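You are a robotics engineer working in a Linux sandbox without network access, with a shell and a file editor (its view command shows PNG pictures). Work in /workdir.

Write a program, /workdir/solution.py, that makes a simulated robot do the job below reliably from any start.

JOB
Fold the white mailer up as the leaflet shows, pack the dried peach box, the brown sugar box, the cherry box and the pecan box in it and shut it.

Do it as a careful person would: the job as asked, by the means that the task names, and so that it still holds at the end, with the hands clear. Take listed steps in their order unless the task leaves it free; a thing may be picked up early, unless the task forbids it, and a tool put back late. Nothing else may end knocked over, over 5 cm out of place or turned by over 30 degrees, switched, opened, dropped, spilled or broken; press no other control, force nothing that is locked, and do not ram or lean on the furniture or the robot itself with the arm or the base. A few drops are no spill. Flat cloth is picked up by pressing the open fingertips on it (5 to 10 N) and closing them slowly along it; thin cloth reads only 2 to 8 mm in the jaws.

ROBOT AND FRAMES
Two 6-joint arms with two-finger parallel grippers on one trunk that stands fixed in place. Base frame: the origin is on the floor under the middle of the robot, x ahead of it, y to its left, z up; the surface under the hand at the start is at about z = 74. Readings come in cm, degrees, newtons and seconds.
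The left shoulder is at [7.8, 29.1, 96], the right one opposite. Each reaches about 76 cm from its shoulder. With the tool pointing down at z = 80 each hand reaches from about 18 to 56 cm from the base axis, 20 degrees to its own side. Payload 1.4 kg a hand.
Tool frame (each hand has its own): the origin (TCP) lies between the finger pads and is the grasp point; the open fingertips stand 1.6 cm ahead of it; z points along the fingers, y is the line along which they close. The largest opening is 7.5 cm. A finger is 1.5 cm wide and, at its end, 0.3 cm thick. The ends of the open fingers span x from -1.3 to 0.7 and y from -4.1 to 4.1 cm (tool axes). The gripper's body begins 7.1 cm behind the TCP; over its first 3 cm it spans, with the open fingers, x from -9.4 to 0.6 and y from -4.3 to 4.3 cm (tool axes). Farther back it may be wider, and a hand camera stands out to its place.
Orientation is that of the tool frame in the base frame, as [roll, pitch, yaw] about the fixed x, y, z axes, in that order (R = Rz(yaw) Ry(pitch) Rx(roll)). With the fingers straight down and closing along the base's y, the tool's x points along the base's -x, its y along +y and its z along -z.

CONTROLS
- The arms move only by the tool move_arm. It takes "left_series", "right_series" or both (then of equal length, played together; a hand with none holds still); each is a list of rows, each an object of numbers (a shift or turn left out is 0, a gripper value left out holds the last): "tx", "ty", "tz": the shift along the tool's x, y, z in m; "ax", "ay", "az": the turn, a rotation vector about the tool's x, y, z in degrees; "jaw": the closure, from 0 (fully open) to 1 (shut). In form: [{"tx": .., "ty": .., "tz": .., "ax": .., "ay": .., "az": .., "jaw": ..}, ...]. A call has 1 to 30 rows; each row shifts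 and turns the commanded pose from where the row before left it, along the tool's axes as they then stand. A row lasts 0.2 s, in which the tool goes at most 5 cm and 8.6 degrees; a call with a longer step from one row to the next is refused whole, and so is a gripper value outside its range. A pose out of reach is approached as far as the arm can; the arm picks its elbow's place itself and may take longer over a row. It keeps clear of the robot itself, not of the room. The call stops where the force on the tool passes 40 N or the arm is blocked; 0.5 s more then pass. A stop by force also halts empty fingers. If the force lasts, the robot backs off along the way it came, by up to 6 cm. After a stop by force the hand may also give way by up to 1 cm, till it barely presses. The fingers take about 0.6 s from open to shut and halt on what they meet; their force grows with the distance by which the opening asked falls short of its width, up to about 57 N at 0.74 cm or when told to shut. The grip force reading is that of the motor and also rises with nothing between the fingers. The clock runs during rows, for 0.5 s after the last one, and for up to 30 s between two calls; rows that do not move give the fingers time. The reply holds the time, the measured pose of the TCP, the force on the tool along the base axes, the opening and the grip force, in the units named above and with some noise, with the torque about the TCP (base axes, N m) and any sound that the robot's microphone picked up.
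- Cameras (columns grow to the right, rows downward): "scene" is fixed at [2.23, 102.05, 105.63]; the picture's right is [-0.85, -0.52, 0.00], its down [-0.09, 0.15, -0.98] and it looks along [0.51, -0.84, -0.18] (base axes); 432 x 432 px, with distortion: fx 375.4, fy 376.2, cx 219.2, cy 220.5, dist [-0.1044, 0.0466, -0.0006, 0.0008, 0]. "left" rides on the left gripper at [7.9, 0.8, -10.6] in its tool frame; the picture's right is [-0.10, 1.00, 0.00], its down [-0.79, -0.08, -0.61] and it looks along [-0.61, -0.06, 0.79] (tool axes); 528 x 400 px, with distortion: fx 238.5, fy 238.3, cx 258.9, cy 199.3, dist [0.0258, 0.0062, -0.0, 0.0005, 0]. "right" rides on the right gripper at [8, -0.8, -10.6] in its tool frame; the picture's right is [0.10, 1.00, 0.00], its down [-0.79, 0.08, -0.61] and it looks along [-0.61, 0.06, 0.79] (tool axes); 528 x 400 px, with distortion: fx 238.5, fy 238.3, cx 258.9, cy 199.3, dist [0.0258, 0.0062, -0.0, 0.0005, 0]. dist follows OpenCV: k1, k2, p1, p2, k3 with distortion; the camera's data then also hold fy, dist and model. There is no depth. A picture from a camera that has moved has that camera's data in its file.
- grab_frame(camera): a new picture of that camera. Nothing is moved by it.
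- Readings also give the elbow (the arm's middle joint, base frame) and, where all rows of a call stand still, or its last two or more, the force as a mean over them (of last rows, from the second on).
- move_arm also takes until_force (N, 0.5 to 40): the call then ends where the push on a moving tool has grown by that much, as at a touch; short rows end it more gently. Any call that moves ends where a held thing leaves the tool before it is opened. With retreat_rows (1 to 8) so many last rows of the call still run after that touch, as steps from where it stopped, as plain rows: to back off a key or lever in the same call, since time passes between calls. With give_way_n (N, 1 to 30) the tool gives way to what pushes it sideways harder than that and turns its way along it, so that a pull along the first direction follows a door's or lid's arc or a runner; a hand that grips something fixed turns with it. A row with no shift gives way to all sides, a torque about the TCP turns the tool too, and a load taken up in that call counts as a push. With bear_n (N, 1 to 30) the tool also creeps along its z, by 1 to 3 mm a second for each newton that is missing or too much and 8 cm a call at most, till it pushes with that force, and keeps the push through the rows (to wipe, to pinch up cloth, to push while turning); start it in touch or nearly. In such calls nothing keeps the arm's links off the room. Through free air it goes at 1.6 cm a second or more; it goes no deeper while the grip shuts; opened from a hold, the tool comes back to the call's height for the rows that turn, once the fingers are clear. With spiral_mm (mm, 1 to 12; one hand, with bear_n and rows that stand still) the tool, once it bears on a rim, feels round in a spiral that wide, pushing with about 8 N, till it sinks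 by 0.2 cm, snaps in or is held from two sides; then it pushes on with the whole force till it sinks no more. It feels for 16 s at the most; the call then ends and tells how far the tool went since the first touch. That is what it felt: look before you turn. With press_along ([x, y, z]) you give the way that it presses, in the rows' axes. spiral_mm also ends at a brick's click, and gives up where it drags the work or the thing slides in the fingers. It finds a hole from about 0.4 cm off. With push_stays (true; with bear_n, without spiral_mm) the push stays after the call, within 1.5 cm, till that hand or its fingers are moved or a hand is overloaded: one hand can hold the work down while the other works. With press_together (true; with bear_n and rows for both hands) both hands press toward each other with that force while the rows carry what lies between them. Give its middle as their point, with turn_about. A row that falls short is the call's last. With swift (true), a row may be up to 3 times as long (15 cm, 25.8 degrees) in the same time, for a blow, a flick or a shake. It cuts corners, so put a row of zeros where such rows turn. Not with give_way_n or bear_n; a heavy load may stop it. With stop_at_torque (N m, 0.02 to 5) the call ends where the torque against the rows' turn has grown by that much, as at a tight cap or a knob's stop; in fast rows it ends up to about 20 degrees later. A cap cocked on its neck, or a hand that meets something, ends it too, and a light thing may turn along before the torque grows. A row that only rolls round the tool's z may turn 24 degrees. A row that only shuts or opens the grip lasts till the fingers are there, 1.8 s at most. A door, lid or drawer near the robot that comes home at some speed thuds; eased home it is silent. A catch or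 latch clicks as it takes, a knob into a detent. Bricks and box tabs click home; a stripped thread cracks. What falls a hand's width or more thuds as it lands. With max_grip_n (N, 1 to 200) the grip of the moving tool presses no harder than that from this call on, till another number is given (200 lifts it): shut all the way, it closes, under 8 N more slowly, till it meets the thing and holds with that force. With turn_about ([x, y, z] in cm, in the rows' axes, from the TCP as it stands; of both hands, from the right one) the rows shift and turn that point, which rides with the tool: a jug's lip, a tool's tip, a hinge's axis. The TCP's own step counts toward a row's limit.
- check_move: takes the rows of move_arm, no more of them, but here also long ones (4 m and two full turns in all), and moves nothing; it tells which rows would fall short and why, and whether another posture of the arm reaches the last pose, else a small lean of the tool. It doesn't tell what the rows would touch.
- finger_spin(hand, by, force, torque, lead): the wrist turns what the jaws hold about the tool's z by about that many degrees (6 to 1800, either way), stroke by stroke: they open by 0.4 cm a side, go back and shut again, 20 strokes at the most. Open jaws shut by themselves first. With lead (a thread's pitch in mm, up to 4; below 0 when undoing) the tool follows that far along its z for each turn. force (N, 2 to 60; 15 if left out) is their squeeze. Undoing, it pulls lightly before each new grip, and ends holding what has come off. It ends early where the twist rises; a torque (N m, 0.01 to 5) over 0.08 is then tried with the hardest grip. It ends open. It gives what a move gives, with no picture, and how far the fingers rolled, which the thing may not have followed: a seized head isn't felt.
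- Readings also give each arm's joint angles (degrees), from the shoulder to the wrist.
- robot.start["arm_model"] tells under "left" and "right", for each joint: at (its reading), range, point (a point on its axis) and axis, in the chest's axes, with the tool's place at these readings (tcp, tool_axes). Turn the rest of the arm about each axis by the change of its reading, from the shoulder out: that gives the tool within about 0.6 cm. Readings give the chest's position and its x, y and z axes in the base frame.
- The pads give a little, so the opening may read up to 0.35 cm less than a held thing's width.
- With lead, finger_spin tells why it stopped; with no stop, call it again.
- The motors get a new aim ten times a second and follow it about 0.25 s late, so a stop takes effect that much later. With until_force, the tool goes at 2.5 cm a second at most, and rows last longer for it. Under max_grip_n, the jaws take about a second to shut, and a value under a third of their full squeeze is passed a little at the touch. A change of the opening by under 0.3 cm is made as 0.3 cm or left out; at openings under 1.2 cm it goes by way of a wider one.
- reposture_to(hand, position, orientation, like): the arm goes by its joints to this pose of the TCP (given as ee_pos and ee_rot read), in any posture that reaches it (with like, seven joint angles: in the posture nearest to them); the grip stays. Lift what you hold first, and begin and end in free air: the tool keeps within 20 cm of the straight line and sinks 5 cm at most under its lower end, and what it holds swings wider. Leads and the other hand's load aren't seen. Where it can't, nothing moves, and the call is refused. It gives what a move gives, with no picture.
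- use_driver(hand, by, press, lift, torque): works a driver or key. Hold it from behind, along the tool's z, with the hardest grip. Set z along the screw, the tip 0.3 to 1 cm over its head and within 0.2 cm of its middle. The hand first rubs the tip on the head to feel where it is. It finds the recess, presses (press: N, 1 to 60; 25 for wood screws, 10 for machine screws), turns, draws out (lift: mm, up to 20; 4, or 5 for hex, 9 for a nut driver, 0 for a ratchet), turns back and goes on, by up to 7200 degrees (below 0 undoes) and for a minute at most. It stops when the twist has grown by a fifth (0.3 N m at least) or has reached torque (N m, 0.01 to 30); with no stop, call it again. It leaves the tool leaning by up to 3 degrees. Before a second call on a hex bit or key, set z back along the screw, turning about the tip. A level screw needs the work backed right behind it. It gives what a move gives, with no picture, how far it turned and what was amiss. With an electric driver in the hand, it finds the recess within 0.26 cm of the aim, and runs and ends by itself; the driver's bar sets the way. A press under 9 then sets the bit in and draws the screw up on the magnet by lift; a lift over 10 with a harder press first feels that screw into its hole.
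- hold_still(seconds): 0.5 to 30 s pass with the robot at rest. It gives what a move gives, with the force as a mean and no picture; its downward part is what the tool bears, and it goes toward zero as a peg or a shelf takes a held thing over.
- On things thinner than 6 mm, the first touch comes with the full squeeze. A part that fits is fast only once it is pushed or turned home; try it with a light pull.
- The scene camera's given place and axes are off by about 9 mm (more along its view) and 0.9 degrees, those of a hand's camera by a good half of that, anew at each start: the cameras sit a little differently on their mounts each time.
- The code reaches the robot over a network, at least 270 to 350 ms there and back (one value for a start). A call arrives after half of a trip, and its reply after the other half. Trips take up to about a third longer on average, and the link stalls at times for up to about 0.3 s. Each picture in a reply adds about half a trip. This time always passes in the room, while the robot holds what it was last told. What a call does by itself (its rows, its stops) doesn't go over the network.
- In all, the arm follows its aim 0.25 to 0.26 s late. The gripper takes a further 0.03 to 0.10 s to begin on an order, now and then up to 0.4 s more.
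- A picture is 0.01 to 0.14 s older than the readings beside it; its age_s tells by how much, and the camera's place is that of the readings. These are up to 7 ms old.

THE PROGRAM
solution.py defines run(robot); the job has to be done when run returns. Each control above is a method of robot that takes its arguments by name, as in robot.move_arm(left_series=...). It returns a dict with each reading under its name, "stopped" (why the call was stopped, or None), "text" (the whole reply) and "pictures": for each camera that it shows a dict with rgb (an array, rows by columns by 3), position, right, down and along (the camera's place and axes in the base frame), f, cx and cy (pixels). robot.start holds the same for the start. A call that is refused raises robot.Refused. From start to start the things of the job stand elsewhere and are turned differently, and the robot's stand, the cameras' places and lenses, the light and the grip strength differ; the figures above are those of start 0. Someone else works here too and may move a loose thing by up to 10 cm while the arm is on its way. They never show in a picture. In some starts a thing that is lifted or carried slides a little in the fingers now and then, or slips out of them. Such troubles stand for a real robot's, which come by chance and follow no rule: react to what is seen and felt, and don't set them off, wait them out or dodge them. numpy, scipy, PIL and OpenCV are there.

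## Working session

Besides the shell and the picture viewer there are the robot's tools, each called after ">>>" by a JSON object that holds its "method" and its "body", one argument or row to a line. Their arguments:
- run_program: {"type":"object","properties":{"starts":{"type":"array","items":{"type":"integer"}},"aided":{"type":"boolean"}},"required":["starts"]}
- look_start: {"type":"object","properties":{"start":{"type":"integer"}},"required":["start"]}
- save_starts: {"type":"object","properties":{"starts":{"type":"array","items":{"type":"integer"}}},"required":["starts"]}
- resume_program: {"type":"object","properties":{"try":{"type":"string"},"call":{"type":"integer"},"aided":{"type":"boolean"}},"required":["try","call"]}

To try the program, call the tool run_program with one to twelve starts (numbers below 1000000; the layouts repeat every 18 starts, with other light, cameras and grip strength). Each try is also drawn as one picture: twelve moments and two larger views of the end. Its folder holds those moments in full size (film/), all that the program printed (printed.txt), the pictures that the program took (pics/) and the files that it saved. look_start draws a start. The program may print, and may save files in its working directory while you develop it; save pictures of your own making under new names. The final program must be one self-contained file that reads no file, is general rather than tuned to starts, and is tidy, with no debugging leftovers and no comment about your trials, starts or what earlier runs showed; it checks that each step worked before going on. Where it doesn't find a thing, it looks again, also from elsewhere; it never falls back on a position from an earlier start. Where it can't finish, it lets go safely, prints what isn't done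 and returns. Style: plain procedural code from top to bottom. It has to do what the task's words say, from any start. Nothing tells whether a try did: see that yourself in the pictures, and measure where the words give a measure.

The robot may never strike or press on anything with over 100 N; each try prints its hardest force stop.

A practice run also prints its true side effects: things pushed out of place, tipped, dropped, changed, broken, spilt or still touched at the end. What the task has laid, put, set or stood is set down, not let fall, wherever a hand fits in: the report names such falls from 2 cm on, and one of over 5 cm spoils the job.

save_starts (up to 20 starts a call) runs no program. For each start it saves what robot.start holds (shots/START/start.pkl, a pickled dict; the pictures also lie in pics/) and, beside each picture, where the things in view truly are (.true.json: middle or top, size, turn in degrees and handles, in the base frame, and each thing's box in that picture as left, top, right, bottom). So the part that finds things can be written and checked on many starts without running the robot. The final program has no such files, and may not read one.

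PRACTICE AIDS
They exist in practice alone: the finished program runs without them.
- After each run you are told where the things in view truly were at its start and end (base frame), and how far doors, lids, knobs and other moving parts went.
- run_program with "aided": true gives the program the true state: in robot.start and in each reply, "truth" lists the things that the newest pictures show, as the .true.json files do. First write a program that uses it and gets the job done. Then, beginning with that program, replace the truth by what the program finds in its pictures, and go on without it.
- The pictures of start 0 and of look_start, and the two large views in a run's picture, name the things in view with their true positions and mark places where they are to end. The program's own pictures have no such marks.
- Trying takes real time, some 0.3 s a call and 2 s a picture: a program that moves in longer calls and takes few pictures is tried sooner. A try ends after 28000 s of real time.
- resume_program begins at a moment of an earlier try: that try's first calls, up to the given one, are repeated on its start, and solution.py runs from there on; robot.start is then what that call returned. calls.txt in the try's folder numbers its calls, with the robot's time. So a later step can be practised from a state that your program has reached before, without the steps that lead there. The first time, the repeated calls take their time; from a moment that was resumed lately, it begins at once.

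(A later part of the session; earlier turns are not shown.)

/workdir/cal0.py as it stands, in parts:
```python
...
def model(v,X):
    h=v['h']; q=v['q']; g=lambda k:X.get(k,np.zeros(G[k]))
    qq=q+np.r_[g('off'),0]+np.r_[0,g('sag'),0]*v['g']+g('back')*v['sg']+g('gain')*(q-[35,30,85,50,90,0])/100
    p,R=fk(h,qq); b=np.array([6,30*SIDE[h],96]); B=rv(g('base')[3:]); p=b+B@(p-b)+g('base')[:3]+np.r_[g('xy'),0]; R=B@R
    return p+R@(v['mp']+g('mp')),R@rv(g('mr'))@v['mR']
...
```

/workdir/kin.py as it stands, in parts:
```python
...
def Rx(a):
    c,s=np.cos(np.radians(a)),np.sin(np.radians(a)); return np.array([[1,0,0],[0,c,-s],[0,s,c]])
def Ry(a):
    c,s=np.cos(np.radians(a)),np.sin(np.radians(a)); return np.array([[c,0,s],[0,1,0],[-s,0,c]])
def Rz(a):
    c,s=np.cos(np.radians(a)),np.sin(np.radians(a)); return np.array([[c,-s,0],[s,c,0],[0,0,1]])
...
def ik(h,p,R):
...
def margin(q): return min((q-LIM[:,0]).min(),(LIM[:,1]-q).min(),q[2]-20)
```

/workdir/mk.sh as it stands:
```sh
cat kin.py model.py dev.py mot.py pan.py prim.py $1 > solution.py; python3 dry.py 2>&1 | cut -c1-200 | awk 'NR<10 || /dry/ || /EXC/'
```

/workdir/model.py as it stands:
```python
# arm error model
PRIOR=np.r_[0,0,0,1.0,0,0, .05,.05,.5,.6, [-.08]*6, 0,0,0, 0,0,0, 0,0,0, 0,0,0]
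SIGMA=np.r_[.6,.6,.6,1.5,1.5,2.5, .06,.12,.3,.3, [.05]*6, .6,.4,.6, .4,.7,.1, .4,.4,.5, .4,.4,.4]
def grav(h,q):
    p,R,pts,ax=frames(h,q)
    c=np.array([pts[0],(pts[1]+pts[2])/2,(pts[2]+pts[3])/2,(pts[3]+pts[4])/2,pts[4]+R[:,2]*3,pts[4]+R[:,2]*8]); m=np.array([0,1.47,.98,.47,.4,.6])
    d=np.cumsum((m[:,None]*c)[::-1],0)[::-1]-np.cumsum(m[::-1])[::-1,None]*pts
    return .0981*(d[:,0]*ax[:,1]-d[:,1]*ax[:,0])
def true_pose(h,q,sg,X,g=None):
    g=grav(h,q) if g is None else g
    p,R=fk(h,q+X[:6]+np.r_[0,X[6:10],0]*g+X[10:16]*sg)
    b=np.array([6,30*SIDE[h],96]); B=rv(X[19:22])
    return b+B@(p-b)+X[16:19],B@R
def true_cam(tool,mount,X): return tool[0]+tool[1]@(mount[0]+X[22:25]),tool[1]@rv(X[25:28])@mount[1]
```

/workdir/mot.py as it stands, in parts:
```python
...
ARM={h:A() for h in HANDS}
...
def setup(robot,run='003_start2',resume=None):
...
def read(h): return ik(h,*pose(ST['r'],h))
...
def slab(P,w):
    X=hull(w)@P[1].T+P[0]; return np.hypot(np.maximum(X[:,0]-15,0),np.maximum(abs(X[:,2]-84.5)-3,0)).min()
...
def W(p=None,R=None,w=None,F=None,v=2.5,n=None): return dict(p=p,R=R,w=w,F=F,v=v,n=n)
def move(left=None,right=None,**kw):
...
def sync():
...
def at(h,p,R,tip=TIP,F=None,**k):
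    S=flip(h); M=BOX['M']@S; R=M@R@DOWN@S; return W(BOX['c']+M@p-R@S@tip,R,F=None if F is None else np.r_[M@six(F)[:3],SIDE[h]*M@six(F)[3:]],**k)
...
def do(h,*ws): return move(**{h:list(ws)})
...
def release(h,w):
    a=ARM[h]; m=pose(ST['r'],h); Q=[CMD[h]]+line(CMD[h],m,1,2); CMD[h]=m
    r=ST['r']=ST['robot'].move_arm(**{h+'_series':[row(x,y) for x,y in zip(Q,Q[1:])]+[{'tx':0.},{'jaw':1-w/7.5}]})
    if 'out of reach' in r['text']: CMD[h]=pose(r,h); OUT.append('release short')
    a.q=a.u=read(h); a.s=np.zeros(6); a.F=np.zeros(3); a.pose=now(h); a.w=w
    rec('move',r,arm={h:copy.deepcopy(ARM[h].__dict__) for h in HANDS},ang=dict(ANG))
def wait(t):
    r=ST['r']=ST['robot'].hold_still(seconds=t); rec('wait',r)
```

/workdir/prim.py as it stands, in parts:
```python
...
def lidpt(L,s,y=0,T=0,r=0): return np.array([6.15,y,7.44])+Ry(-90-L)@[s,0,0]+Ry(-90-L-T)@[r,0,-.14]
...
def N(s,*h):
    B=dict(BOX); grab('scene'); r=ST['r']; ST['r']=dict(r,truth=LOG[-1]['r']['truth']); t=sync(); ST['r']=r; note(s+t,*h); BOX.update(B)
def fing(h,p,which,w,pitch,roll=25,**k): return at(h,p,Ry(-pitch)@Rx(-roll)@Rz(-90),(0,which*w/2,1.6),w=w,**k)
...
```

```bash
cd /workdir && cat mot.py && cat pan.py
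```

```text
import copy
HANDS=('left','right')
KP=np.array([80,80,80,10,10,10.])
TIP=np.array([0,0,1.6])
class A: pass
class Stop(Exception): pass
ARM={h:A() for h in HANDS}
OUT=[]
def setup(robot,run='003_start2',resume=None):
    init(robot); C=pickle.load(open('/workdir/CAL.pkl','rb'))
    for h,a in ARM.items():
        a.X,a.mount=C[run,h]; a.lag=np.array([.25,1.2,.85,.85,.85,.75]); a.q=ik(h,*CMD[h]); a.s=np.zeros(6); a.F=np.zeros(3); a.u=a.q.copy()
        a.pose=true_pose(h,a.q,a.s,a.X); a.w=robot.start[h+'_width']; a.trim=np.zeros(6)
    if resume:
        import glob
        LOG[:]=pickle.load(open(glob.glob(f'/workdir/runs/{resume[0]}*/log.pkl')[0],'rb'))[:resume[1]+1]; e=[x for x in LOG if 'arm' in x][-1]
        for h in HANDS: ARM[h].__dict__.update(e['arm'][h]); CMD[h]=e['cmd'][h]
        ST['r']=e['r']; ANG.update(e.get('ang',{})); BOX.update(e.get('box',{}))
def load_of(h,q,F):
    p,R,pts,ax=frames(h,q); return (np.cross(ax,p+R@TIP-pts)@F[:3]+(ax@F[3:] if len(F)>3 else 0))/100
def actual(h,q,F):
    a=ARM[h]; return true_pose(h,q-np.r_[.05,a.X[6:10],.6]*load_of(h,q,F),a.s,a.X)
def solve(h,P,F=np.zeros(3)):
    a=ARM[h]; t=ik(h,*P); q=t-a.X[:6]
    if t[2]<=0: return t
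    for _ in range(3): q=q+t-ik(h,*actual(h,q,F))
    return q
def read(h): return ik(h,*pose(ST['r'],h))
def force(h):
    a=ARM[h]; q=read(h); t=np.radians(ik(h,*CMD[h])-q-a.lag*a.s)*KP; w=1/(np.radians(a.lag)*KP)
    return np.linalg.lstsq(np.array([load_of(h,q,f) for f in np.eye(3)]).T*w[:,None],t*w,rcond=None)[0]
def now(h): return actual(h,read(h),force(h) if ARM[h].F.any() else np.zeros(3))
def command(h,P,F):
    a=ARM[h]; q=solve(h,P,F); u=q+np.degrees(load_of(h,q,F)/KP)+a.trim
    a.s=np.clip(a.s+(u-a.u)/.1,-1,1); a.u=u; a.q=q; a.pose=P; a.F=F
    return fk(h,np.clip(u+a.lag*a.s,LIM[:,0]+.5,LIM[:,1]-.5))
def hull(w):
    P=[[x,s*y,z] for s in (1,-1) for x,y,z in ((.6,w/2+.3,1.6),(-.5,w/2+.3,1.6),(-9,w/2+2.4,-5.3),(.6,w/2+2.4,-5.3),(-9.4,4.3,-6.3),(.6,4.3,-6.3),(-9.4,4.3,-8.5),(.6,4.3,-8.5),(-7.2,2.8,-20),(-1.6,2.8,-20),(10.6,2.2,-10),(10.6,2.2,-13))]
    P=np.array(P); t=np.linspace(0,1,5)[:,None,None,None]
    return np.r_[(P[:20,None]*t+P[None,:20]*(1-t)).reshape(-1,3),P[20:]]
def slab(P,w):
    X=hull(w)@P[1].T+P[0]; return np.hypot(np.maximum(X[:,0]-15,0),np.maximum(abs(X[:,2]-84.5)-3,0)).min()
def balls(h,P,w):
    pts=frames(h,ik(h,*P))[2]; t=np.linspace(0,1,9)[:,None]; d=pts[4]-pts[3]; ax=frames(h,ik(h,*P))[3]
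    X=np.r_[hull(w)@P[1].T+P[0]]; Y=np.r_[pts[2]+t*(pts[3]-pts[2]),pts[3]+t[::4]*d,pts[4]+SIDE[h]*ax[4]*7*t[::4]]
    return np.r_[X,Y],np.r_[np.zeros(len(X)),np.full(len(Y),3.3)]
def apart(a,b):
    from scipy.spatial.distance import cdist
    return (cdist(a[0],b[0])-a[1][:,None]-b[1]).min()
def six(F): return np.r_[F,np.zeros(6)][:6]
def W(p=None,R=None,w=None,F=None,v=2.5,n=None): return dict(p=p,R=R,w=w,F=F,v=v,n=n)
def move(left=None,right=None,**kw):
    S={}
    for h,ws in (('left',left),('right',right)):
        if ws is None: continue
        a=ARM[h]; S[h]=[(CMD[h],a.w)]
        for x in ([ws] if isinstance(ws,dict) else ws):
            P=line(a.pose,(a.pose[0] if x['p'] is None else x['p'],a.pose[1] if x['R'] is None else x['R']),x['v'],5,x['n'])
            F0=six(a.F); F1=F0 if x['F'] is None else six(x['F']); w0=a.w; a.w=w0 if x['w'] is None else x['w']
            for i,y in enumerate(P):
                if margin(solve(h,y))<2 or solve(h,y)[4]<17: print('REACH',len(LOG),h,y[0],solve(h,y)); assert ST.get('dry') or margin(solve(h,y))>-3
                f=(i+1)/len(P); S[h].append((command(h,y,F0+(F1-F0)*f),a.w))
    return send({h:S[h][1:] for h in S},**kw)
def send(S,**kw):
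    import re
    n=max(map(len,S.values())); rows={h:[] for h in S}
    S={h:[(CMD[h],0)]+S[h]+[S[h][-1]]*(n-len(S[h])) for h in S}
    for i in range(1,n+1):
        k=max(len(line(S[h][i-1][0],S[h][i][0],4.8,8.4)) for h in S)
        for h in S: rows[h]+=[(y,S[h][i][1]) for y in line(S[h][i-1][0],S[h][i][0],n=k)]
    if ST.get('dry'):
        g=[apart(*[balls(k,*(rows[k][i] if k in S else (CMD[k],ARM[k].w))) for k in HANDS]) for i in range(len(rows[h]))]
        if min(g)<1.6: print('ARMS',len(LOG),np.argmin(g),len(g),round(min(g),1))
    for i in range(0,len(rows[h]),30):
        arg={}
        for h in S:
            arg[h+'_series']=[]
            for y,w in rows[h][i:i+30]:
                if slab(y,w)<1.6: ST.get('dry') and print('SLAB',len(LOG),h,y[0],slab(y,w))
                arg[h+'_series'].append(row(CMD[h],y,np.clip(1-w/7.5,0,1))); CMD[h]=y
        r=ST['r']=ST['robot'].move_arm(**arg,**kw); rec('move',r,want={h:ARM[h].pose for h in HANDS},now={h:now(h) for h in HANDS},tag=ST.get('tag',''),arm={h:copy.deepcopy(ARM[h].__dict__) for h in HANDS},ang=dict(ANG),box=dict(BOX))
        if 'left the tool' in (r['stopped'] or ''):
            k=i+int(re.search(r'row (\d+)',r['stopped'])[1])-1; OUT.append('left the tool')
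            rest={h:rows[h][k:] if h in S else [(CMD[h],ARM[h].w)] for h in HANDS}
            for h in HANDS: CMD[h]=pose(r,h); rest[h]=rest[h][:1]*2+rest[h]
            return send(rest,**kw)
        if r['stopped'] or 'out of reach' in r['text']: dump(); raise Stop(f"{r['stopped']} {[l for l in r['text'].splitlines() if 'reach' in l]}")
    return r
def tag(s): ST['tag']=s
AB={'front wall':'F','back wall':'B','lid':'L','tuck flap':'T'}
for s_ in ('left','right'):
    for n_,a_ in (('front ear','fe'),('back ear','be'),('outer wall','O'),('wall top','t'),('inner wall','I'),('lid wing','W')): AB[s_+' '+n_]=s_[0]+a_
ANG={a:0. for a in AB.values()}; BOX={}
def sync():
    T=truth(ST['r']); s=''
    for n,a in AB.items():
        if n in T:
            if abs(T[n]['now']-ANG[a])>.5: s+=f" {a}={T[n]['now']:.0f}"; ANG[a]=T[n]['now']
    if 'white mailer' in T:
        m=T['white mailer']; c=np.array(m['centre'][:2]+[74.]); M=Rz(m['yaw']+90)
        if not BOX or np.linalg.norm(c-BOX['c'])>.01 or abs(M-BOX['M']).max()>1e-4 or m['tilt']: s+=f" M{m['centre']} {m['yaw']+90:.0f} t{m['tilt']}"
        BOX.update(c=c,M=M)
    return s
def flip(h): return np.diag([1.,SIDE[h],1])
def at(h,p,R,tip=TIP,F=None,**k):
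    S=flip(h); M=BOX['M']@S; R=M@R@DOWN@S; return W(BOX['c']+M@p-R@S@tip,R,F=None if F is None else np.r_[M@six(F)[:3],SIDE[h]*M@six(F)[3:]],**k)
def push(h,F,n=3): return W(F=BOX['M']@flip(h)@(np.zeros(3)+F),n=n)
def where(h,tip=TIP):
    p,R=now(h); return flip(h)@BOX['M'].T@(p+R@flip(h)@tip-BOX['c'])
def do(h,*ws): return move(**{h:list(ws)})
def other(h): return 'left' if h=='right' else 'right'
def note(s,*hs):
    t=sync(); M=BOX['M']; f=lambda v,d=1:'('+' '.join(f'{x:.{d}f}' for x in v)+')'
    for h in hs: s+=f" {h[0]}{f(where(h))} e{f(flip(h)@M.T@(now(h)[0]-ARM[h].pose[0]))} F{f(flip(h)@M.T@force(h),0)}"+(f" w{ST['r'][h+'_width']}" if ST['r'][h+'_width']>.05 else '')
    OUT.append(f"{len(LOG)-1} {s}{t} "+' '.join(l for l in ST['r'].get('text','').splitlines() if 'sound' in l.lower() or 'heard' in l or 'click' in l)); open('o.txt','w').write('\n'.join(OUT)+'\n')
def resync():
    for h,a in ARM.items():
        CMD[h]=pose(ST['r'],h); a.q=a.u=read(h); a.s=np.zeros(6); a.F=np.zeros(3); a.pose=now(h)
    move(**{h:W(ARM[h].pose[0]+[0,0,5]) for h in HANDS})
    for h in HANDS:
        r=ST['r']=ST['robot'].reposture_to(hand=h,position=list(map(float,CMD[h][0])),orientation=list(map(float,Rot.from_matrix(CMD[h][1]).as_euler('xyz',degrees=True)))); rec('move',r)
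def run(robot):
    import traceback
    try: main(robot)
    except Exception as e:
        t=traceback.extract_tb(e.__traceback__); OUT.append(f"EXC {len(LOG)-1} {repr(e)[:230]} "+'>'.join(f'{x.name}:{x.lineno}' for x in t[1:]))
        if ST.get('dry'): print(OUT[-1])
    dump(); open('o.txt','w').write('\n'.join(OUT)+'\n')
def release(h,w):
    a=ARM[h]; m=pose(ST['r'],h); Q=[CMD[h]]+line(CMD[h],m,1,2); CMD[h]=m
    r=ST['r']=ST['robot'].move_arm(**{h+'_series':[row(x,y) for x,y in zip(Q,Q[1:])]+[{'tx':0.},{'jaw':1-w/7.5}]})
    if 'out of reach' in r['text']: CMD[h]=pose(r,h); OUT.append('release short')
    a.q=a.u=read(h); a.s=np.zeros(6); a.F=np.zeros(3); a.pose=now(h); a.w=w
    rec('move',r,arm={h:copy.deepcopy(ARM[h].__dict__) for h in HANDS},ang=dict(ANG))
def wait(t):
    r=ST['r']=ST['robot'].hold_still(seconds=t); rec('wait',r)
# panel: parent, hinge point in the flat blank, fold axis, outline
def mirror(P): return P+[(x,-y) for x,y in P[::-1]]
def across(P): return P+[(-x,y) for x,y in P[::-1]]
PAN={'floor':(None,(0,0),(1,0),mirror([(-6.15,9.83),(6.15,9.83)])),
 'F':('floor',(-6.15,0),(0,1),mirror([(-13.43,1),(-13.43,9.5),(-6.15,9.5)])+[(-12.7,-.7),(-12.43,0),(-12.7,.7)]),
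 'B':('floor',(6.15,0),(0,-1),mirror([(6.15,9.5),(13.45,9.5)])),
 'L':('B',(13.45,0),(0,-1),mirror([(13.45,8.8),(25.45,8.8)])),
 'T':('L',(25.45,0),(0,-1),mirror([(25.45,8.27),(29.82,8.27),(30.97,7.96),(31.81,7.12),(32.12,5.97)]))}
for k_,s_ in (('l',1),('r',-1)):
    m_=lambda P:[(x,s_*y) for x,y in P]; ear_=[(6.4,9.5),(6.4,14.85),(6.8,15.22),(11.65,15.22),(13.03,12.75),(13.2,9.5)]
    PAN[k_+'fe']=('F',(0,9.5*s_),(s_,0),m_([(-x,y) for x,y in ear_]))
    PAN[k_+'be']=('B',(0,9.5*s_),(s_,0),m_(ear_))
    PAN[k_+'O']=('floor',(0,9.83*s_),(s_,0),m_(across([(6.29,9.83),(6.29,17.13)])))
    PAN[k_+'t']=(k_+'O',(0,17.13*s_),(s_,0),m_(across([(6.1,17.13),(5.87,17.82)])))
    PAN[k_+'I']=(k_+'t',(0,17.82*s_),(s_,0),m_(across([(5.87,17.82),(5.6,24.88),(4.3,24.88),(4.2,25.2),(2.2,25.2),(2.1,24.88)])))
    PAN[k_+'W']=('L',(0,8.66*s_),(s_,0),m_([(13.75,8.66),(13.85,9.8),(14.25,10.9),(15,12),(16,13.05),(17.2,14.1),(18.7,15.11),(22.5,15.11),(24.75,8.66)]))
def placed(ang):
    T={None:(np.array([0,0,.14]),np.eye(3))}
    for k,(par,o,ax,P) in PAN.items():
        o=np.array([*o,0.]); Q=(Rx(ax[0]*ang.get(k,0)) if ax[0] else Ry(ax[1]*ang.get(k,0))); p,R=T[par]; T[k]=p+R@(o-Q@o),R@Q
    return T
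def samples(k,d=.5):
    P=np.array(PAN[k][3],np.float32); lo,hi=P.min(0),P.max(0)
    G=[(x,y) for x in np.arange(lo[0],hi[0],d) for y in np.arange(lo[1],hi[1],d) if cv2.pointPolygonTest(P,(float(x),float(y)),False)>=0]
    E=[a+(b-a)*t for a,b in zip(P,np.roll(P,-1,0)) for t in np.arange(0,1,d/np.linalg.norm(b-a))]
    return np.c_[np.array(G+E),np.zeros(len(G+E))]
SAMP={}
def boxd(X,lo,hi):
    d=np.maximum(np.array(lo)-X,X-hi); return np.linalg.norm(np.maximum(d,0),axis=1)+np.minimum(d.max(1),0)
def hand_dist(X,w):
    x,y,z=X.T; y=abs(y); t=1.6-z
    D={'fin':np.max([x-.6,(-.5-1.29*t-x)/1.63,-9.2-x,w/2-y,(y-w/2-.23-.3*t)/1.04,-t,t-7.9],0),'body':boxd(X,[-9.4,-4.3,-8.5],[.6,4.3,-6.3]),
       'wr':boxd(X,[-7.4,-3,-20],[-1.4,3,-8.5]),'cam':boxd(X,[7.2,-2.2,-13],[10.2,2.2,-10]),'rod':boxd(X,[-2,-1.2,-12.5],[8,1.2,-10.5])}
    return D
def clear(x,w,ang,skip=(),lim=1):
    if not SAMP: SAMP.update({k:samples(k) for k in PAN})
    T=placed(ang); out=[]
    for k in PAN:
        X=((SAMP[k]@T[k][1].T+T[k][0])@BOX['M'].T+BOX['c']-x['p'])@x['R']
        for n,d in hand_dist(X,w).items():
            if d.min()-.14<lim and not(k in skip and n=='fin'): out.append(f'{n}-{k}:{d.min()-.14:.1f}')
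    return ' '.join(out)
def chk(h,x,w=0,ang=None,skip=()):
    q=ik(h,x['p'],x['R']); z=(hull(w)@x['R'].T+x['p'])[:,2].min()-74
    return f"{q.round(0).astype(int)} m{margin(q):.0f} z{z:.1f} s{slab((x['p'],x['R']),w):.0f} "+(clear(x,w,ang,skip) if ang else '')
```

```bash
cd /workdir && cat prim.py && cat e20.py
```

```text
UP=np.array([0,0,1.])
def wing(B,L,Wd,psi,s=7.0,d=3.2,F=0):
    Q=Ry(-(F+B+L)); p=np.array([-6.15,0,.14])+Ry(-F)@[12.3,0,0]+Ry(-F-B)@[7.3,0,0]+Q@[s,8.66,0]; Q=Q@Rx(Wd)
    return p+Q@[0,d,0],Q@Rz(-psi)@Rx(-90)
def chain(O,d,r,x=0): return np.array([x,9.83,.14])+Rx(O)@[0,7.3,0]+Rx(O+d/2)@[0,.69,0]+Rx(O+d)@[0,r,-.14]
def rise(h,dz): return W(ARM[h].pose[0]+dz*UP)
def drag(c,yaw):
    R=Rz(-70); P=np.array([-1,19.5,.3])
    move(**{h:[at(h,P+9*UP,R,w=0),at(h,P+UP,R),at(h,P,R,n=3),push(h,-6*UP,4)] for h in SIDE})
    aim=np.array([*c,74.]),Rz(yaw); cc,MM=BOX['c'],BOX['M']
    for it in range(3):
        d=aim[0]-BOX['c']; Q=aim[1]@BOX['M'].T
        if np.linalg.norm(d)<.5 and abs(rvec(Q)[2])<1.5: break
        cc=cc+d; MM=Q@MM; BOX.update(c=cc,M=MM)
        move(**{h:at(h,P,R,n=8,F=flip(h)@MM.T@d/np.linalg.norm(d)*3.5+[0,0,-6]) for h in SIDE}); note('drag')
    move(**{h:[at(h,where(h),R,F=0,n=2),at(h,P+9*UP,R)] for h in SIDE}); note('dragged')
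def hold(h,p,R,f=14,lat=(0,0),z=5,w=0): do(h,at(h,[*p,z],R,w=w),at(h,[*p,1.3],R,v=1.5),at(h,[*p,.3],R,n=3),push(h,[0,0,-3],3),push(h,[*lat,-f],5))
def unhold(h,z=4): do(h,push(h,0),rise(h,z))
def pry(h,edge,inward,R,tip,r,top,f=5,lift=2):
    edge=np.array([*edge,0.]); u=np.array([*inward,0.]); z=UP; ax=np.cross(z,u); o=other(h); Fo=ARM[o].F[:3]
    do(h,at(h,edge-.8*u+4*z,R,tip,w=0),at(h,edge-.8*u+z,R,tip,n=3),at(h,edge-.8*u,R,tip,n=3),push(h,-3*z,3),at(h,edge,R,tip,n=3,F=3*u-3.5*z))
    for lat,dn in ((6,4),(8,4),(8,2.7),(8,1.4),(8,0)):
        do(h,push(h,lat*u-dn*z)); note(f'touch{dn}',h)
        if (where(h,tip)-edge)@u>-.45: break
    p=where(h,tip)*[1,1,0]
    do(h,at(h,p,R,tip,n=2,F=u-4.5*z),W(n=1))
    move(**{h:push(h,f*u-5*z,5),o:W(F=Fo-BOX['M']@flip(h)@u*max(f-6,0),n=5)}); note('load',h)
    p0=where(h,tip)*[1,1,0]
    do(h,*[at(h,p0+r*u-rv(ax*a)@u*r,R,tip,F=rv(ax*a)@(f*u+(min(a/10,1)*(lift+2)-2)*z),n=1) for a in np.r_[0:16:1.6,np.linspace(16,top,8)]]); note('pry',h)
    p=where(h,tip); move(**{h:[at(h,p,R,tip,F=0,n=3),at(h,edge-1.5*u+p[2]*z,R,tip)],o:W(F=Fo,n=3)}); note('free')
def carry(h,c,yaw,ks):
    c0=BOX['c']; y0=rvec(BOX['M'])[2]; ws=[]
    for t,(p,R) in zip(np.linspace(0,1,len(ks)),ks):
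        BOX.update(c=c0+t*(np.r_[c,74]-c0),M=Rz(y0+t*(yaw-y0))); ws.append(at(h,p,R,F=0,n=1))
    do(h,*ws)
PSI=12
def tilted(t,F,Wd=40):
    p,R=wing(0,0,Wd,PSI,F=F); e=np.array([-13.43,0,0]); return e+Ry(-t)@(p-e),Ry(-t)@R
def back_wall(h):
    o=other(h)
    hold(o,(15,3),Rx(-30)@Ry(-10))
    R=Ry(-12); do(h,at(h,[20,17,6],R)); grab(h)
    pry(h,(20.3,15.1),(0,-1),R,(.5,-.25,1.6),6.45,45,5,2)
    p,R=wing(0,0,40,PSI)
    do(h,at(h,p+[0,5,3],R,w=5),at(h,p+[0,4,.6],R),at(h,p+[0,0,.6],R,n=4)); note('scoop',h)
    do(h,at(h,p,R,w=0,n=5)); note('grip',h); grab('scene')
    H=Rx(-30)@Rz(-90); unhold(o,6); do(o,at(o,[-3,8,11],H))
    do(h,*[at(h,*tilted(t,0),n=1) for t in range(2,15,2)])
    carry(h,(40,0),0,[tilted(t,0) for t in np.linspace(14,32,14)]); B=dict(BOX); note('tilt',h); BOX.update(B)
    do(o,at(o,[-9.3,0,6],H))
    move(**{o:[at(o,[-9.3,0,2.8],H,n=3),at(o,[-9,0,.3],H,F=-5*UP,n=6),push(o,-14*UP,5)],h:[W(n=3),at(h,*tilted(0,38),n=6)]}); note('pinned',o); BOX.update(B)
    do(h,*[at(h,*wing(3,0,40,PSI,F=a),F=Ry(-a)@[0,0,1],n=1) for a in range(40,77,4)]); note('front',h); BOX.update(B)
    do(h,*[at(h,*wing(0,0,40,PSI,F=a),F=0,n=1) for a in range(72,31,-5)]); note('half',h); BOX.update(B)
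    H=Ry(-15)@H; unhold(o,6); do(o,at(o,[-4,0,5],H),at(o,[-3,0,2.8],H,n=3))
    move(**{o:[at(o,[-3,0,.3],H,F=-7*UP,n=8),push(o,[2.5,0,-17],5)],h:[at(h,*wing(48*t,4*t,40-6*t,PSI,F=32-32*t),F=0,n=1) for t in np.arange(1,11)/10]}); note('floor',o,h); grab(h)
    K=[(48,4,34,0,0,0),(62,-6,28,-4,1.5,40),(85,-24,22,-5.5,-3,45),(105,-40,20,-6,-6,40),(120,-53,20,-5,-8,28),(135,-66,20,-3.5,-10,14),(150,-79,20,-2,-13,0),(166,-93,20,-1,-17,-10),(125,-62,22,0,-2,0)]
    for a,b in zip(K,K[1:]):
        do(h,*[at(h,*wing(*k[:3],PSI),F=[k[3],0,k[4],0,k[5],0],n=1) for k in np.linspace(a,b,6)[1:]]); note(f'{b[:2]}',h)
        if b[0]==166: wait(20)
    do(h,*[at(h,*wing(*k,PSI),F=0,n=1) for k in np.linspace((125,-62,22),(96,-52,25),6)]); note('back',h)
    release(h,4); do(h,at(h,*wing(96,-52,25,PSI,d=9))); grab('scene'); note('free')
    do(h,at(h,[2,22,14],Rx(-40)@Rz(-40))); unhold(o,3); note('away')
arc=lambda a,r,y:np.array([-6.15,y,.14])+Ry(a)@[-r,0,-.14]
def front_wall(h):
    o=other(h); Y=5; tip=(.3,.25,1.6); P=lambda a,f,r=5.6:at(h,arc(a,r,Y),Ry(min(0,max(a-110,-18)))@Rx(-40)@Rz(-90),tip,F=Ry(a)@[0,0,f],n=1)
    R=Rx(-30)@Rz(-90); do(h,at(h,[-13,10,9],R,w=0))
    hold(o,(2.2,4.5),Ry(-2)@Rx(-42)@Rz(-90),15,(-1.5,0),3); grab(h)
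    do(h,dict(P(25,0,8.5),n=None),P(20,0,7),P(30,1,6.3),*[P(a,3) for a in range(40,136,8)],*[P(a,(a-120)/3.3) for a in range(138,167,4)],W(n=2)); note('over',h); wait(1.5); note('waited',h)
    do(h,P(158,8),P(152,4),P(145,2),*[P(a,0) for a in range(135,70,-8)],at(h,[-10,Y+3,11],R,tip)); note('free')
def ears(h,first=True,front=(False,True)):
    o=other(h); R=Rx(-44)@Rz(84)
    if len(front)>1:
        do(h,at(h,[-6,22,12],Rx(-25)@Rz(-45)),at(h,[-6,22,11],Rx(-30)@Rz(30)))
        first and hold(o,(0,4),Rx(-25)@Rz(-90),15,(0,-1.5),3,5.2)
    for fr in front:
        s=1 if fr else -1
        def P(e,f,b=4.3,w=None,lean=0):
            n=np.array([s*np.cos(np.radians(e)),-np.sin(np.radians(e)),0]); p=np.array([s*(-6.15+lean+b*np.sin(np.radians(e))),9.5+b*np.cos(np.radians(e)),3])-.3*n
            w=max(0,s*p[0]+6.15-lean+np.interp(e,(90,125),(1.8,.3))) if w is None else w
            return at(h,p,R,(0,-s*(w/2+.1),1.6),w=w,F=f*n*[e<90,1,0],n=1)
        do(h,at(h,[-12.3*s,21,6],R,w=0),at(h,[-12.3*s,16,3.5],R),at(h,[-11.7*s,12.5,3.5],R,n=3)); grab(h)
        do(h,*[P(e,np.interp(e,(-30,0),(0,2))) for e in range(-45,126,10)]); note('ear',h)
        move(**{h:[P(135,1),P(145,1),P(155,0),P(166,0),W(n=3)]},max_grip_n=9); fr or wait(3); note('pinch',h)
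        move(**{h:[at(h,[s*(.2-6.29),6.7,3],R,(0,s*w/2,1.6),w=w,n=1) for w in ((2.4,3.2,4,4) if fr else (2.4,3.4,4.4,5.4,6.4,7.4,7.4))]},max_grip_n=200); note('open',h)
        if fr: do(h,at(h,[-6.1,7.5,5],R,(0,2,1.6),n=3),at(h,[-5.9,9,10],R,(0,2,1.6),n=5))
        else:
            do(h,at(h,[s*-6.5,7,3],R,(0,s*3.7,1.6),n=3)); note('off',h)
            p=ARM[h].pose[0]+BOX['M']@flip(h)@[0,7,1]; do(h,W(p,v=1),W(p+BOX['M']@flip(h)@[0,7,2]))
        note('free')
def side(h):
    R=Ry(-15); tip=(.5,-.25,1.6); z=UP
    do(h,at(h,[0,27,8],R,w=0)); grab(h)
    pry(h,(0,24.88),(0,-1),R,tip,8.7,48,5.5,1.5)
    Q=Rx(-40)@R
    do(h,at(h,[0,26.5,2],Q,tip),at(h,[0,26,.4],Q,tip,n=4),at(h,[0,22.8,.4],Q,tip,n=4)); note('under',h)
    P=lambda o,d,r,t,fy,fz,w:at(h,chain(o,d,r,-.8),Rx(-t)@R,(.5,-w/2-.2,1.6),w=w,F=[0,fy,fz],n=1)
    K=[(0,0,5.5,40,0,0,0),(14,45,5.2,40,-1,1,0),(45,48,4.8,35,-1.5,0,0),(75,52,4.6,22,-1.5,-1,7.5),(86,75,4.6,30,-1.5,-2,7.5),(88,92,4.6,38,-1.5,-3,7.5)]
    for a,b in zip(K,K[1:]):
        do(h,*[P(*k) for k in np.linspace(a,b,7)[1:]]); note(f'{b}',h)
def straddle(h,d,t,r,phi,fy,fz,tx=0,dw=0):
    a=np.array([-.8,9.75,7.44])+Rx(90+t)@[0,.69,0]+Rx(90+d)@[0,r,-.14]; n=Rx(phi)[:,1]
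    w=(9.89-a[1])/n[1] if phi<=0 else ([0,9.89,7.5]-a)@n
    return at(h,a+n*w/2,Rx(phi)@Ry(-15),(.5,0,1.6),w=w-dw,F=[0,fy,fz,tx,0,0],n=1)
def clamp(h,phi,F,z=2.9,n=4): return at(h,[-.8,9.43+2.2*np.sin(np.radians(phi)),z],Rx(phi)@Ry(-15),(.5,0,1.6),w=0,F=F,n=n)
def roll(h):
    K=[(97,78,4.6,-38,-2,-3,0,0),(122,98,4.4,-26,-3,-3,0,0),(140,100,4.6,-8,-3,-5,0,0),(150,100,5,16,-3,-6,0,0),(163,100,5,18,-3,-3,10,0),(172,80,5,18,-3,-3,50,.2),(180,70,5,18,-3,-3,50,.3)]
    for a,b in zip(K,K[1:]):
        do(h,*[straddle(h,*k) for k in np.linspace(a,b,7)[1:]]); note(f'{b[0]}',h)
    move(**{h:[clamp(h,10,[0,-3,-3,50]),clamp(h,0,[0,-3,-3,20])]},max_grip_n=15); note('flat',h)
    do(h,clamp(h,5,[0,-3,-8,80]),clamp(h,12,[0,-3,-8,80])); note('click',h)
    do(h,clamp(h,0,[0,0,-10,0])); note('hold',h)
GOODS=(('dried peach box','left',5.2,2.4,0),('brown sugar box','right',5.2,2.4,0),('cherry box','left',4.6,2.1,2.4),('pecan box','right',4.6,2.1,2.4))
def jmove(h,x): move(**{h:[W(p,R,w=x['w'],n=1) for p,R in jline(h,ARM[h].pose,(x['p'],x['R']))]})
def pack(T):
    for name,h,w,t,z in GOODS:
        g=T[name]; c=np.r_[g['centre'][:2],74.9]
        R=max((Rz(g['yaw']+k)@Ry(-2 if z else -20)@DOWN for k in (0,180)),key=lambda R:margin(ik(h,c-R@TIP,R))); p=c-R@TIP
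        jmove(h,W(p+9*UP,R,w=7.5)); do(h,W(p+3*UP),W(p,v=.7)); move(**{h:W(w=0,n=5)},max_grip_n=15); note('got',h)
        do(h,rise(h,10)); P=lambda dz,**k:at(h,[0 if z else .5,3.3,.28+.9+z+dz],Ry(-2 if z else -20),**k)
        jmove(h,at(h,[-1,27,11.5],Ry(-2 if z else -20))); do(h,P(10-z),P(1.5,v=1.5),P(0,v=.4),push(h,-2*UP)); note('put',h); release(h,w+.7); do(h,rise(h,10)); do(h,at(h,[-1,27,14],Ry(-15)))
PS=48
def both(f): return move(**{h:f(h) for h in HANDS})
def lidpt(L,s,y=0,T=0,r=0): return np.array([6.15,y,7.44])+Ry(-90-L)@[s,0,0]+Ry(-90-L-T)@[r,0,-.14]
def wings():
    L=ANG['L']+ANG['B']-90
    def G(h,L,Wd,d=4.2,off=0,back=0,**k):
        p,R=wing(90,L,Wd,PS,6.8,d); return at(h,p+R@[0,off,back],R,**k)
    off={h:4.2*np.tan(np.radians(38-ANG[h[0]+'W'])) for h in HANDS}
    both(lambda h:[G(h,L,38,8,off[h]*.8,2,w=7.5),G(h,L,38,4.2,off[h]*.8,v=1)]); note('around',*HANDS)
    move(**{h:[G(h,L,38,4.2,off[h]*.8,w=2.5,n=2),G(h,L,38,w=0,n=4),W(n=2)] for h in HANDS},max_grip_n=200); note('grip',*HANDS)
    c0=BOX['c']; M=BOX['M']; K=[(L,38,0,0,0),(-30,90,2.5,.8,-3),(0,91,7,1,-8),(20,91,11,1,-11),(39,91,13,.5,-12)]
    for a,b in zip(K,K[1:]):
        ws={h:[] for h in HANDS}
        for k in np.linspace(a,b,11)[1:]:
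            BOX.update(c=c0+[k[2],0,k[3]],M=M)
            for h in HANDS: ws[h].append(G(h,k[0],k[1],F=[.5,0,.7,0,k[4],0],n=1))
        move(**ws); note(f'{b[0]}',*HANDS)
    h='right'; release(h,2); do(h,G(h,36,90,back=4),at(h,[-5,16,14],Ry(-65)),at(h,[-3,20,20],Ry(-30))); note('rfree')
    R=Rx(-30)@Ry(-5); do(h,at(h,lidpt(38,9,3)+[3,4,7],R,w=0),at(h,lidpt(36,9,3)+UP,R),at(h,lidpt(39,9,3),R,F=-2*UP,n=3)); note('on',h)
    h='left'; release(h,2); do(h,G(h,36,90,back=4),at(h,[-5,16,14],Ry(-65)),at(h,[-7,22,22],Ry(-20))); note('lfree')
    h='right'; do(h,*[at(h,lidpt(a,9,3),R,F=-3*UP,n=1) for a in range(42,91,4)],push(h,-10*UP)); grab('scene'); note('down',h)
def shift(c):
    G=lambda h,z,**k:at(h,[-1,9.45,z],Ry(-5),**k)
    both(lambda h:[G(h,11,w=3),G(h,5.5,v=1.5)]); move(**{h:G(h,5.5,w=0,n=4) for h in HANDS},max_grip_n=15); note('walls',*HANDS)
    BOX.update(c=np.r_[c,74.],M=np.eye(3)); both(lambda h:G(h,5.5,n=10)); note('moved',*HANDS)
    for h in HANDS: release(h,3)
    move(**{k:[rise(k,7),at(k,[2,22,18],Ry(-5))] for k in HANDS},max_grip_n=200); grab('scene'); note('free')
def N(s,*h):
    B=dict(BOX); grab('scene'); r=ST['r']; ST['r']=dict(r,truth=LOG[-1]['r']['truth']); t=sync(); ST['r']=r; note(s+t,*h); BOX.update(B)
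def fing(h,p,which,w,pitch,roll=25,**k): return at(h,p,Ry(-pitch)@Rx(-roll)@Rz(-90),(0,which*w/2,1.6),w=w,**k)
def lower():
    h='right'; Y=4
    do(h,fing(h,[0,16,27],1,5.5,0,35),fing(h,[1.5,Y,25],1,7.5,0,35),fing(h,lidpt(33,11.3,Y)+[1,0,2],1,7.5,0),fing(h,lidpt(36,11.3,Y),1,5,0,F=[-1,0,-2],n=3)); N('on',h)
    h='left'; release(h,2); p,Q=ARM[h].pose; do(h,W(p-4*Q[:,2]),at(h,[-5,16,14],Ry(-65)),at(h,[-7,22,22],Ry(-20))); N('lfree','right')
    h='right'
    for b in range(38,90,18): do(h,*[fing(h,lidpt(a,11.3,Y),1,min(7.5,7.4*np.sin(np.radians(a))+.5),0,F=[0,0,-5],n=1) for a in range(b,b+18,3)]); N(f'{b+15}',h)
    do(h,push(h,0),rise(h,9)); N('up')
def crease():
    h='right'; Y=2
    do(h,fing(h,[-3.2,Y,16],1,7.5,0),fing(h,[-3.2,Y,7.8],1,7.5,0,F=-6*UP,v=1.5)); N('on',h)
    do(h,*[fing(h,[-3.2,Y,8],1,7.5-1.2*(a/40)**2,a,F=[1,0,-11],n=1) for a in range(4,41,4)]); wait(8); N('bent',h)
    do(h,fing(h,[-3.2,Y,8],1,7.5,15,F=-4*UP),push(h,0),rise(h,9)); N('up')
def main(robot):
    setup(robot,resume=('068',202)); sync(); lower(); sync(); crease()
```

```bash
cd /workdir && ls runs | tail -5 && ls runs/070_start2 runs/070_start2/film runs/070_start2/pics | head -60 && cat runs/070_start2/o.txt && cat dry.py && cat o.sh && cat mont.py
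```

```text
066_start2
067_start2
068_start2
069_start2
070_start2
runs/070_start2:
calls.txt
film
film.png
log.pkl
o.txt
pics
printed.txt
solution.py

runs/070_start2/film:
00_529s.png
01_540s.png
02_546s.png
03_549s.png
04_552s.png
05_554s.png
06_554s.png
07_557s.png
08_560s.png
09_572s.png
10_575s.png
11_576s.png

runs/070_start2/pics:
256_scene.json
256_scene.png
259_scene.json
259_scene.png
261_scene.json
261_scene.png
263_scene.json
263_scene.png
265_scene.json
265_scene.png
267_scene.json
267_scene.png
269_scene.json
269_scene.png
272_scene.json
272_scene.png
274_scene.json
274_scene.png
204 on rW=88 r(-3.3 3.6 17.6) e(-0.4 -0.4 1.0) F(0 -0 -5) w5.0 
207 lfree L=39 lW=88 r(-4.0 3.7 17.2) e(-1.1 -0.3 0.5) F(1 -0 -4) w4.97 
209 53 L=56 T=-2 rW=89 r(-6.1 4.1 13.8) e(-0.1 0.1 -0.5) F(-0 1 -2) w6.5 
211 71 L=70 T=-7 lW=89 r(-7.4 4.1 11.2) e(0.7 0.1 -0.1) F(-1 1 -2) w7.25 
213 89 L=89 T=-26 rW=89 r(-8.1 4.1 7.7) e(0.8 0.1 -0.0) F(-2 1 -1) w7.28 
215 up L=66 T=-10 
217 on L=89 T=-24 r(-8.3 3.0 8.0) e(-1.3 0.9 0.2) F(2 -2 -8) w7.5 
220 bent F=91 L=90 T=-6 r(-5.8 2.6 6.0) e(-0.2 0.6 0.1) F(10 -4 -22) w6.33 
222 up L=72 
import pickle,sys,runpy,numpy as np
from scipy.spatial.transform import Rotation as Rot
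g=runpy.run_path('solution.py'); G=g['run'].__globals__
class R:
    class Refused(Exception): pass
    def __init__(s):
        s.start=pickle.load(open('runs/003_start2/log.pkl','rb'))[0]['r']
    def reply(s,**k):
        d=dict(s.start); import copy; d["truth"]=[] if G["BOX"] else d["truth"]
        for h,a in G['ARM'].items():
            p,Q=G['fk'](h,a.q); d[h+'_ee_pos']=list(p); d[h+'_ee_rot']=list(Rot.from_matrix(Q).as_euler('xyz',degrees=True))
        return d
    def __getattr__(s,n): return s.reply
G['ST']['dry']=1; G['dump']=lambda:0; g['run'](R()); print('dry ok',len(G['LOG']))
cat $(ls -d /workdir/runs/* | tail -1)/o.txt
import cv2,sys,numpy as np
def mont(files,cols,out,scale=1.0,rot=False):
    ims=[cv2.imread(f) if isinstance(f,str) else f for f in files]
    if rot: ims=[cv2.rotate(i,cv2.ROTATE_180) for i in ims]
    ims=[cv2.resize(i,None,fx=scale,fy=scale,interpolation=cv2.INTER_AREA if scale<1 else cv2.INTER_CUBIC) for i in ims]
    h=max(i.shape[0] for i in ims);w=max(i.shape[1] for i in ims)
    rows=(len(ims)+cols-1)//cols
    M=np.zeros((rows*h,cols*w,3),np.uint8)
    for k,i in enumerate(ims):
        M[k//cols*h:k//cols*h+i.shape[0],k%cols*w:k%cols*w+i.shape[1]]=i
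    cv2.imwrite(out,M)
if __name__=='__main__':
    mont(sys.argv[4:],int(sys.argv[2]),sys.argv[1],float(sys.argv[3]))
```

View /workdir/runs/070_start2/film.png

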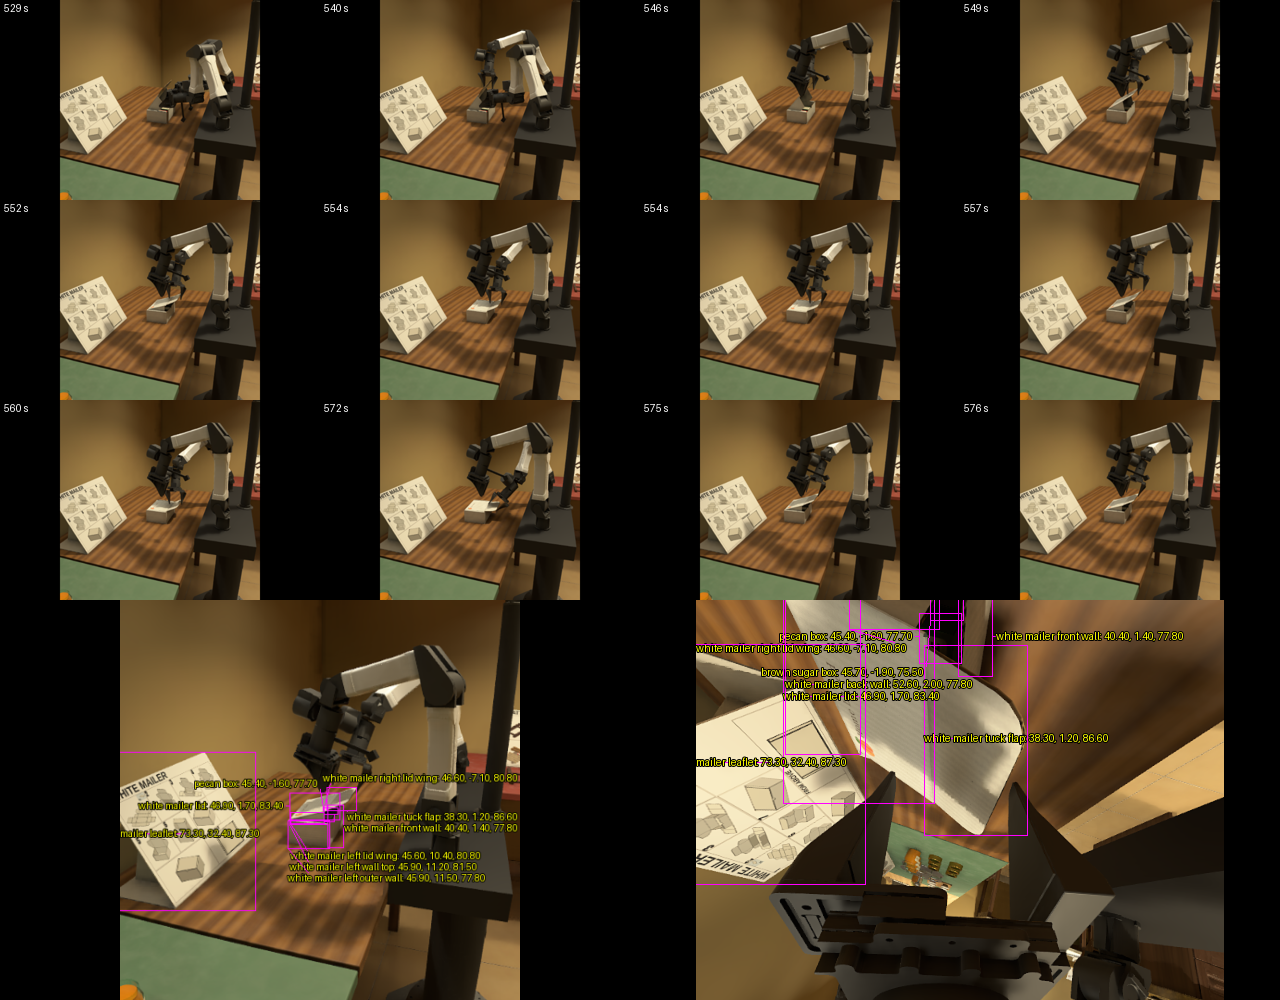

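```bash
cd /workdir && cat > e21.py <<'E'
def flap():
    h='right'; Y=3
    do(h,fing(h,[0,16,27],1,5.5,10,35),fing(h,[-2.5,Y,27],1,7.5,20,35),fing(h,lidpt(36,12,Y,0,2.5),0,5,32,35,v=1.5)); N('on',h)
    G=lambda L,T,**k:fing(h,lidpt(L,12,Y,T,2.5),0,0,L+T,35,**k)
    move(**{h:G(36,0,n=4)},max_grip_n=200); N('grip',h)
    o='left'; release(o,2); p,Q=ARM[o].pose; do(o,W(p-4*Q[:,2]),at(o,[-5,16,14],Ry(-65)),at(o,[0,24,20],Ry(-20))); N('lfree',h)
    K=[(36,0),(38,20),(38,40),(38,62),(60,35),(75,20),(58,25)]
    for a,b in zip(K,K[1:]):
        do(h,*[G(*k,n=1) for k in np.linspace(a,b,7)[1:]]); N(f'{b}',h)
        if b[1]>60: wait(5)
    release(h,4); p,Q=ARM[h].pose; do(h,W(p-7*Q[:,2])); N('free')
def main(robot):
    setup(robot,resume=('068',202)); sync(); flap()
E
sh mk.sh e21.py
```

```text
REACH 214 right [39.68 -2.9  91.59] [ 51.2   27.61 153.97 -87.7  104.52 -78.18]
REACH 214 right [39.64 -2.9  91.35] [ 51.49  33.18 153.85 -96.21 105.1  -81.01]
REACH 214 right [39.62 -2.91 91.1 ] [  51.64   38.85  153.15 -104.29  105.39  -83.89]
REACH 214 right [39.62 -2.91 90.86] [  51.66   44.45  151.92 -111.77  105.4   -86.78]
REACH 214 right [39.63 -2.91 90.61] [  51.54   49.84  150.23 -118.54  105.13  -89.66]
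REACH 214 right [39.65 -2.9  90.37] [  51.15   54.91  148.1  -124.54  104.45  -92.5 ]
REACH 217 right [39.06 -2.92 89.94] [  52.12   55.49  148.85 -125.2   105.59  -91.98]
REACH 217 right [38.49 -2.92 89.46] [  53.4    56.2   149.54 -125.85  106.82  -91.24]
REACH 217 right [37.97 -2.93 88.95] [  54.4    57.02  150.04 -126.48  107.88  -90.66]
dry ok 226
```

```bash
cd /workdir && cat t4.py | head -20; cat > t5.py <<'E'
exec(''.join(open(f).read() for f in 'kin.py model.py dev.py mot.py pan.py prim.py'.split()))
h='right'
for c in ((44,0),(48,0),(44,8),(48,8)):
  BOX.update(c=np.r_[c,74.],M=np.eye(3))
  for sp in (-90,90):
    s=''
    for roll in (-15,0,15,35,55,70,85):
        Y=3 if roll<50 else 6; ok=[]
        for T in range(0,115,5):
            x=at(h,lidpt(38,12,Y,T,3),Ry(-38-T)@Rx(-roll)@Rz(sp)); q=ik(h,x['p'],x['R'])
            if margin(q)>3 and 17<q[4]<163 and slab((x['p'],x['R']),0)>1.6: ok.append(T)
        s+=f' {roll}:{ok[:1]+ok[-1:]}{len(ok)}'
    print(c,sp,s)
E
python3 t5.py
```

```text
for f in 'kin model dev mot pan prim'.split(): exec(open(f+'.py').read())
SH=dict(F=90,B=90,**{s+k:90 for s in 'lr' for k in ('fe','be','O','t','I')})
h='left'; P=lambda x:(x['p'],x['R'])
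def T(c,L,Wd,psi,s=7,d=4.2):
    BOX.update(c=np.array([c,0,74.]),M=np.eye(3)); X={k:at(k,*wing(90,L,Wd,psi,s,d)) for k in HANDS}
    print(c,L,Wd,psi,chk(h,X[h],.2,dict(SH,L=L,lW=Wd),('lW',)),'arms %.1f'%apart(*[balls(k,P(X[k]),.2) for k in HANDS]),frames(h,ik(h,*P(X[h])))[2][3])
for c in (30,35,40):
    for psi in (45,55): T(c,-45,38,psi)
for c in (35,40,46):
    for L in (-20,0,20,35,45): T(c,L,92,53)
(44, 0) -90  -15:[0, 35]8 0:[0, 50]11 15:[0, 45]10 35:[0, 40]9 55:[0, 35]8 70:[0, 35]8 85:[30, 35]2
(44, 0) 90  -15:[]0 0:[35, 45]3 15:[15, 40]6 35:[0, 40]9 55:[0, 40]9 70:[0, 45]10 85:[]0
(48, 0) -90  -15:[0, 45]10 0:[0, 50]11 15:[0, 45]10 35:[0, 45]10 55:[0, 40]9 70:[0, 40]9 85:[]0
(48, 0) 90  -15:[45, 50]2 0:[30, 45]4 15:[0, 45]10 35:[0, 40]9 55:[0, 45]10 70:[0, 50]11 85:[]0
(44, 8) -90  -15:[0, 35]8 0:[0, 55]12 15:[0, 50]11 35:[0, 45]10 55:[0, 40]9 70:[0, 40]9 85:[0, 35]8
(44, 8) 90  -15:[]0 0:[40, 50]3 15:[30, 45]4 35:[15, 45]7 55:[0, 40]9 70:[10, 45]8 85:[25, 70]10
(48, 8) -90  -15:[5, 35]7 0:[0, 55]12 15:[0, 50]11 35:[0, 50]11 55:[0, 45]10 70:[0, 45]10 85:[0, 45]10
(48, 8) 90  -15:[]0 0:[35, 50]4 15:[25, 50]6 35:[5, 45]9 55:[0, 45]10 70:[5, 55]11 85:[25, 100]16
```

```bash
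cd /workdir && cat > e21.py <<'E'
def flap():
    h='right'; Y=3
    do(h,fing(h,[0,16,27],1,5.5,0,35),fing(h,[1.5,Y,25],1,7.5,0,35),fing(h,lidpt(33,11.3,Y)+[1,0,2],1,7.5,0),fing(h,lidpt(36,11.8,Y),1,5,0,F=[-1,0,-2],n=3)); N('on',h)
    o='left'; release(o,2); p,Q=ARM[o].pose; do(o,W(p-4*Q[:,2]),at(o,[-5,16,14],Ry(-65)),at(o,[0,26,20],Ry(-20))); N('lfree',h)
    G=lambda L,T,w=0,**k:fing(h,lidpt(L,12,1,T,2.5),0,w,L+T,3,**k)
    do(h,G(40,0,2.5)); move(**{h:G(40,0,n=4)},max_grip_n=200); N('grip',h)
    K=[(40,0),(38,20),(36,36),(35,50),(55,30),(70,15),(55,20)]
    for a,b in zip(K,K[1:]):
        do(h,*[G(*k,n=1) for k in np.linspace(a,b,7)[1:]]); N(f'{b}',h)
        if b[1]>=50: wait(8); N('waited',h)
    release(h,4); p,Q=ARM[h].pose; do(h,W(p-6*Q[:,2])); N('free')
def main(robot):
    setup(robot,resume=('068',202)); sync(); flap()
E
sh mk.sh e21.py
```

```text
SLAB 220 right [36.37 -0.45 88.69] 1.2772847260275677
SLAB 220 right [35.89 -0.47 88.21] 0.6203060808298584
SLAB 220 right [35.43 -0.5  87.71] 0.023213094117068067
SLAB 220 right [35.01 -0.52 87.17] 0.0
SLAB 222 right [34.71 -0.54 86.75] 0.0
SLAB 222 right [34.43 -0.55 86.32] 0.0
SLAB 222 right [34.17 -0.56 85.88] 0.0
SLAB 222 right [34.   -0.38 85.54] 0.0
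SLAB 222 right [33.93  0.05 85.33] 0.0
dry ok 229
```

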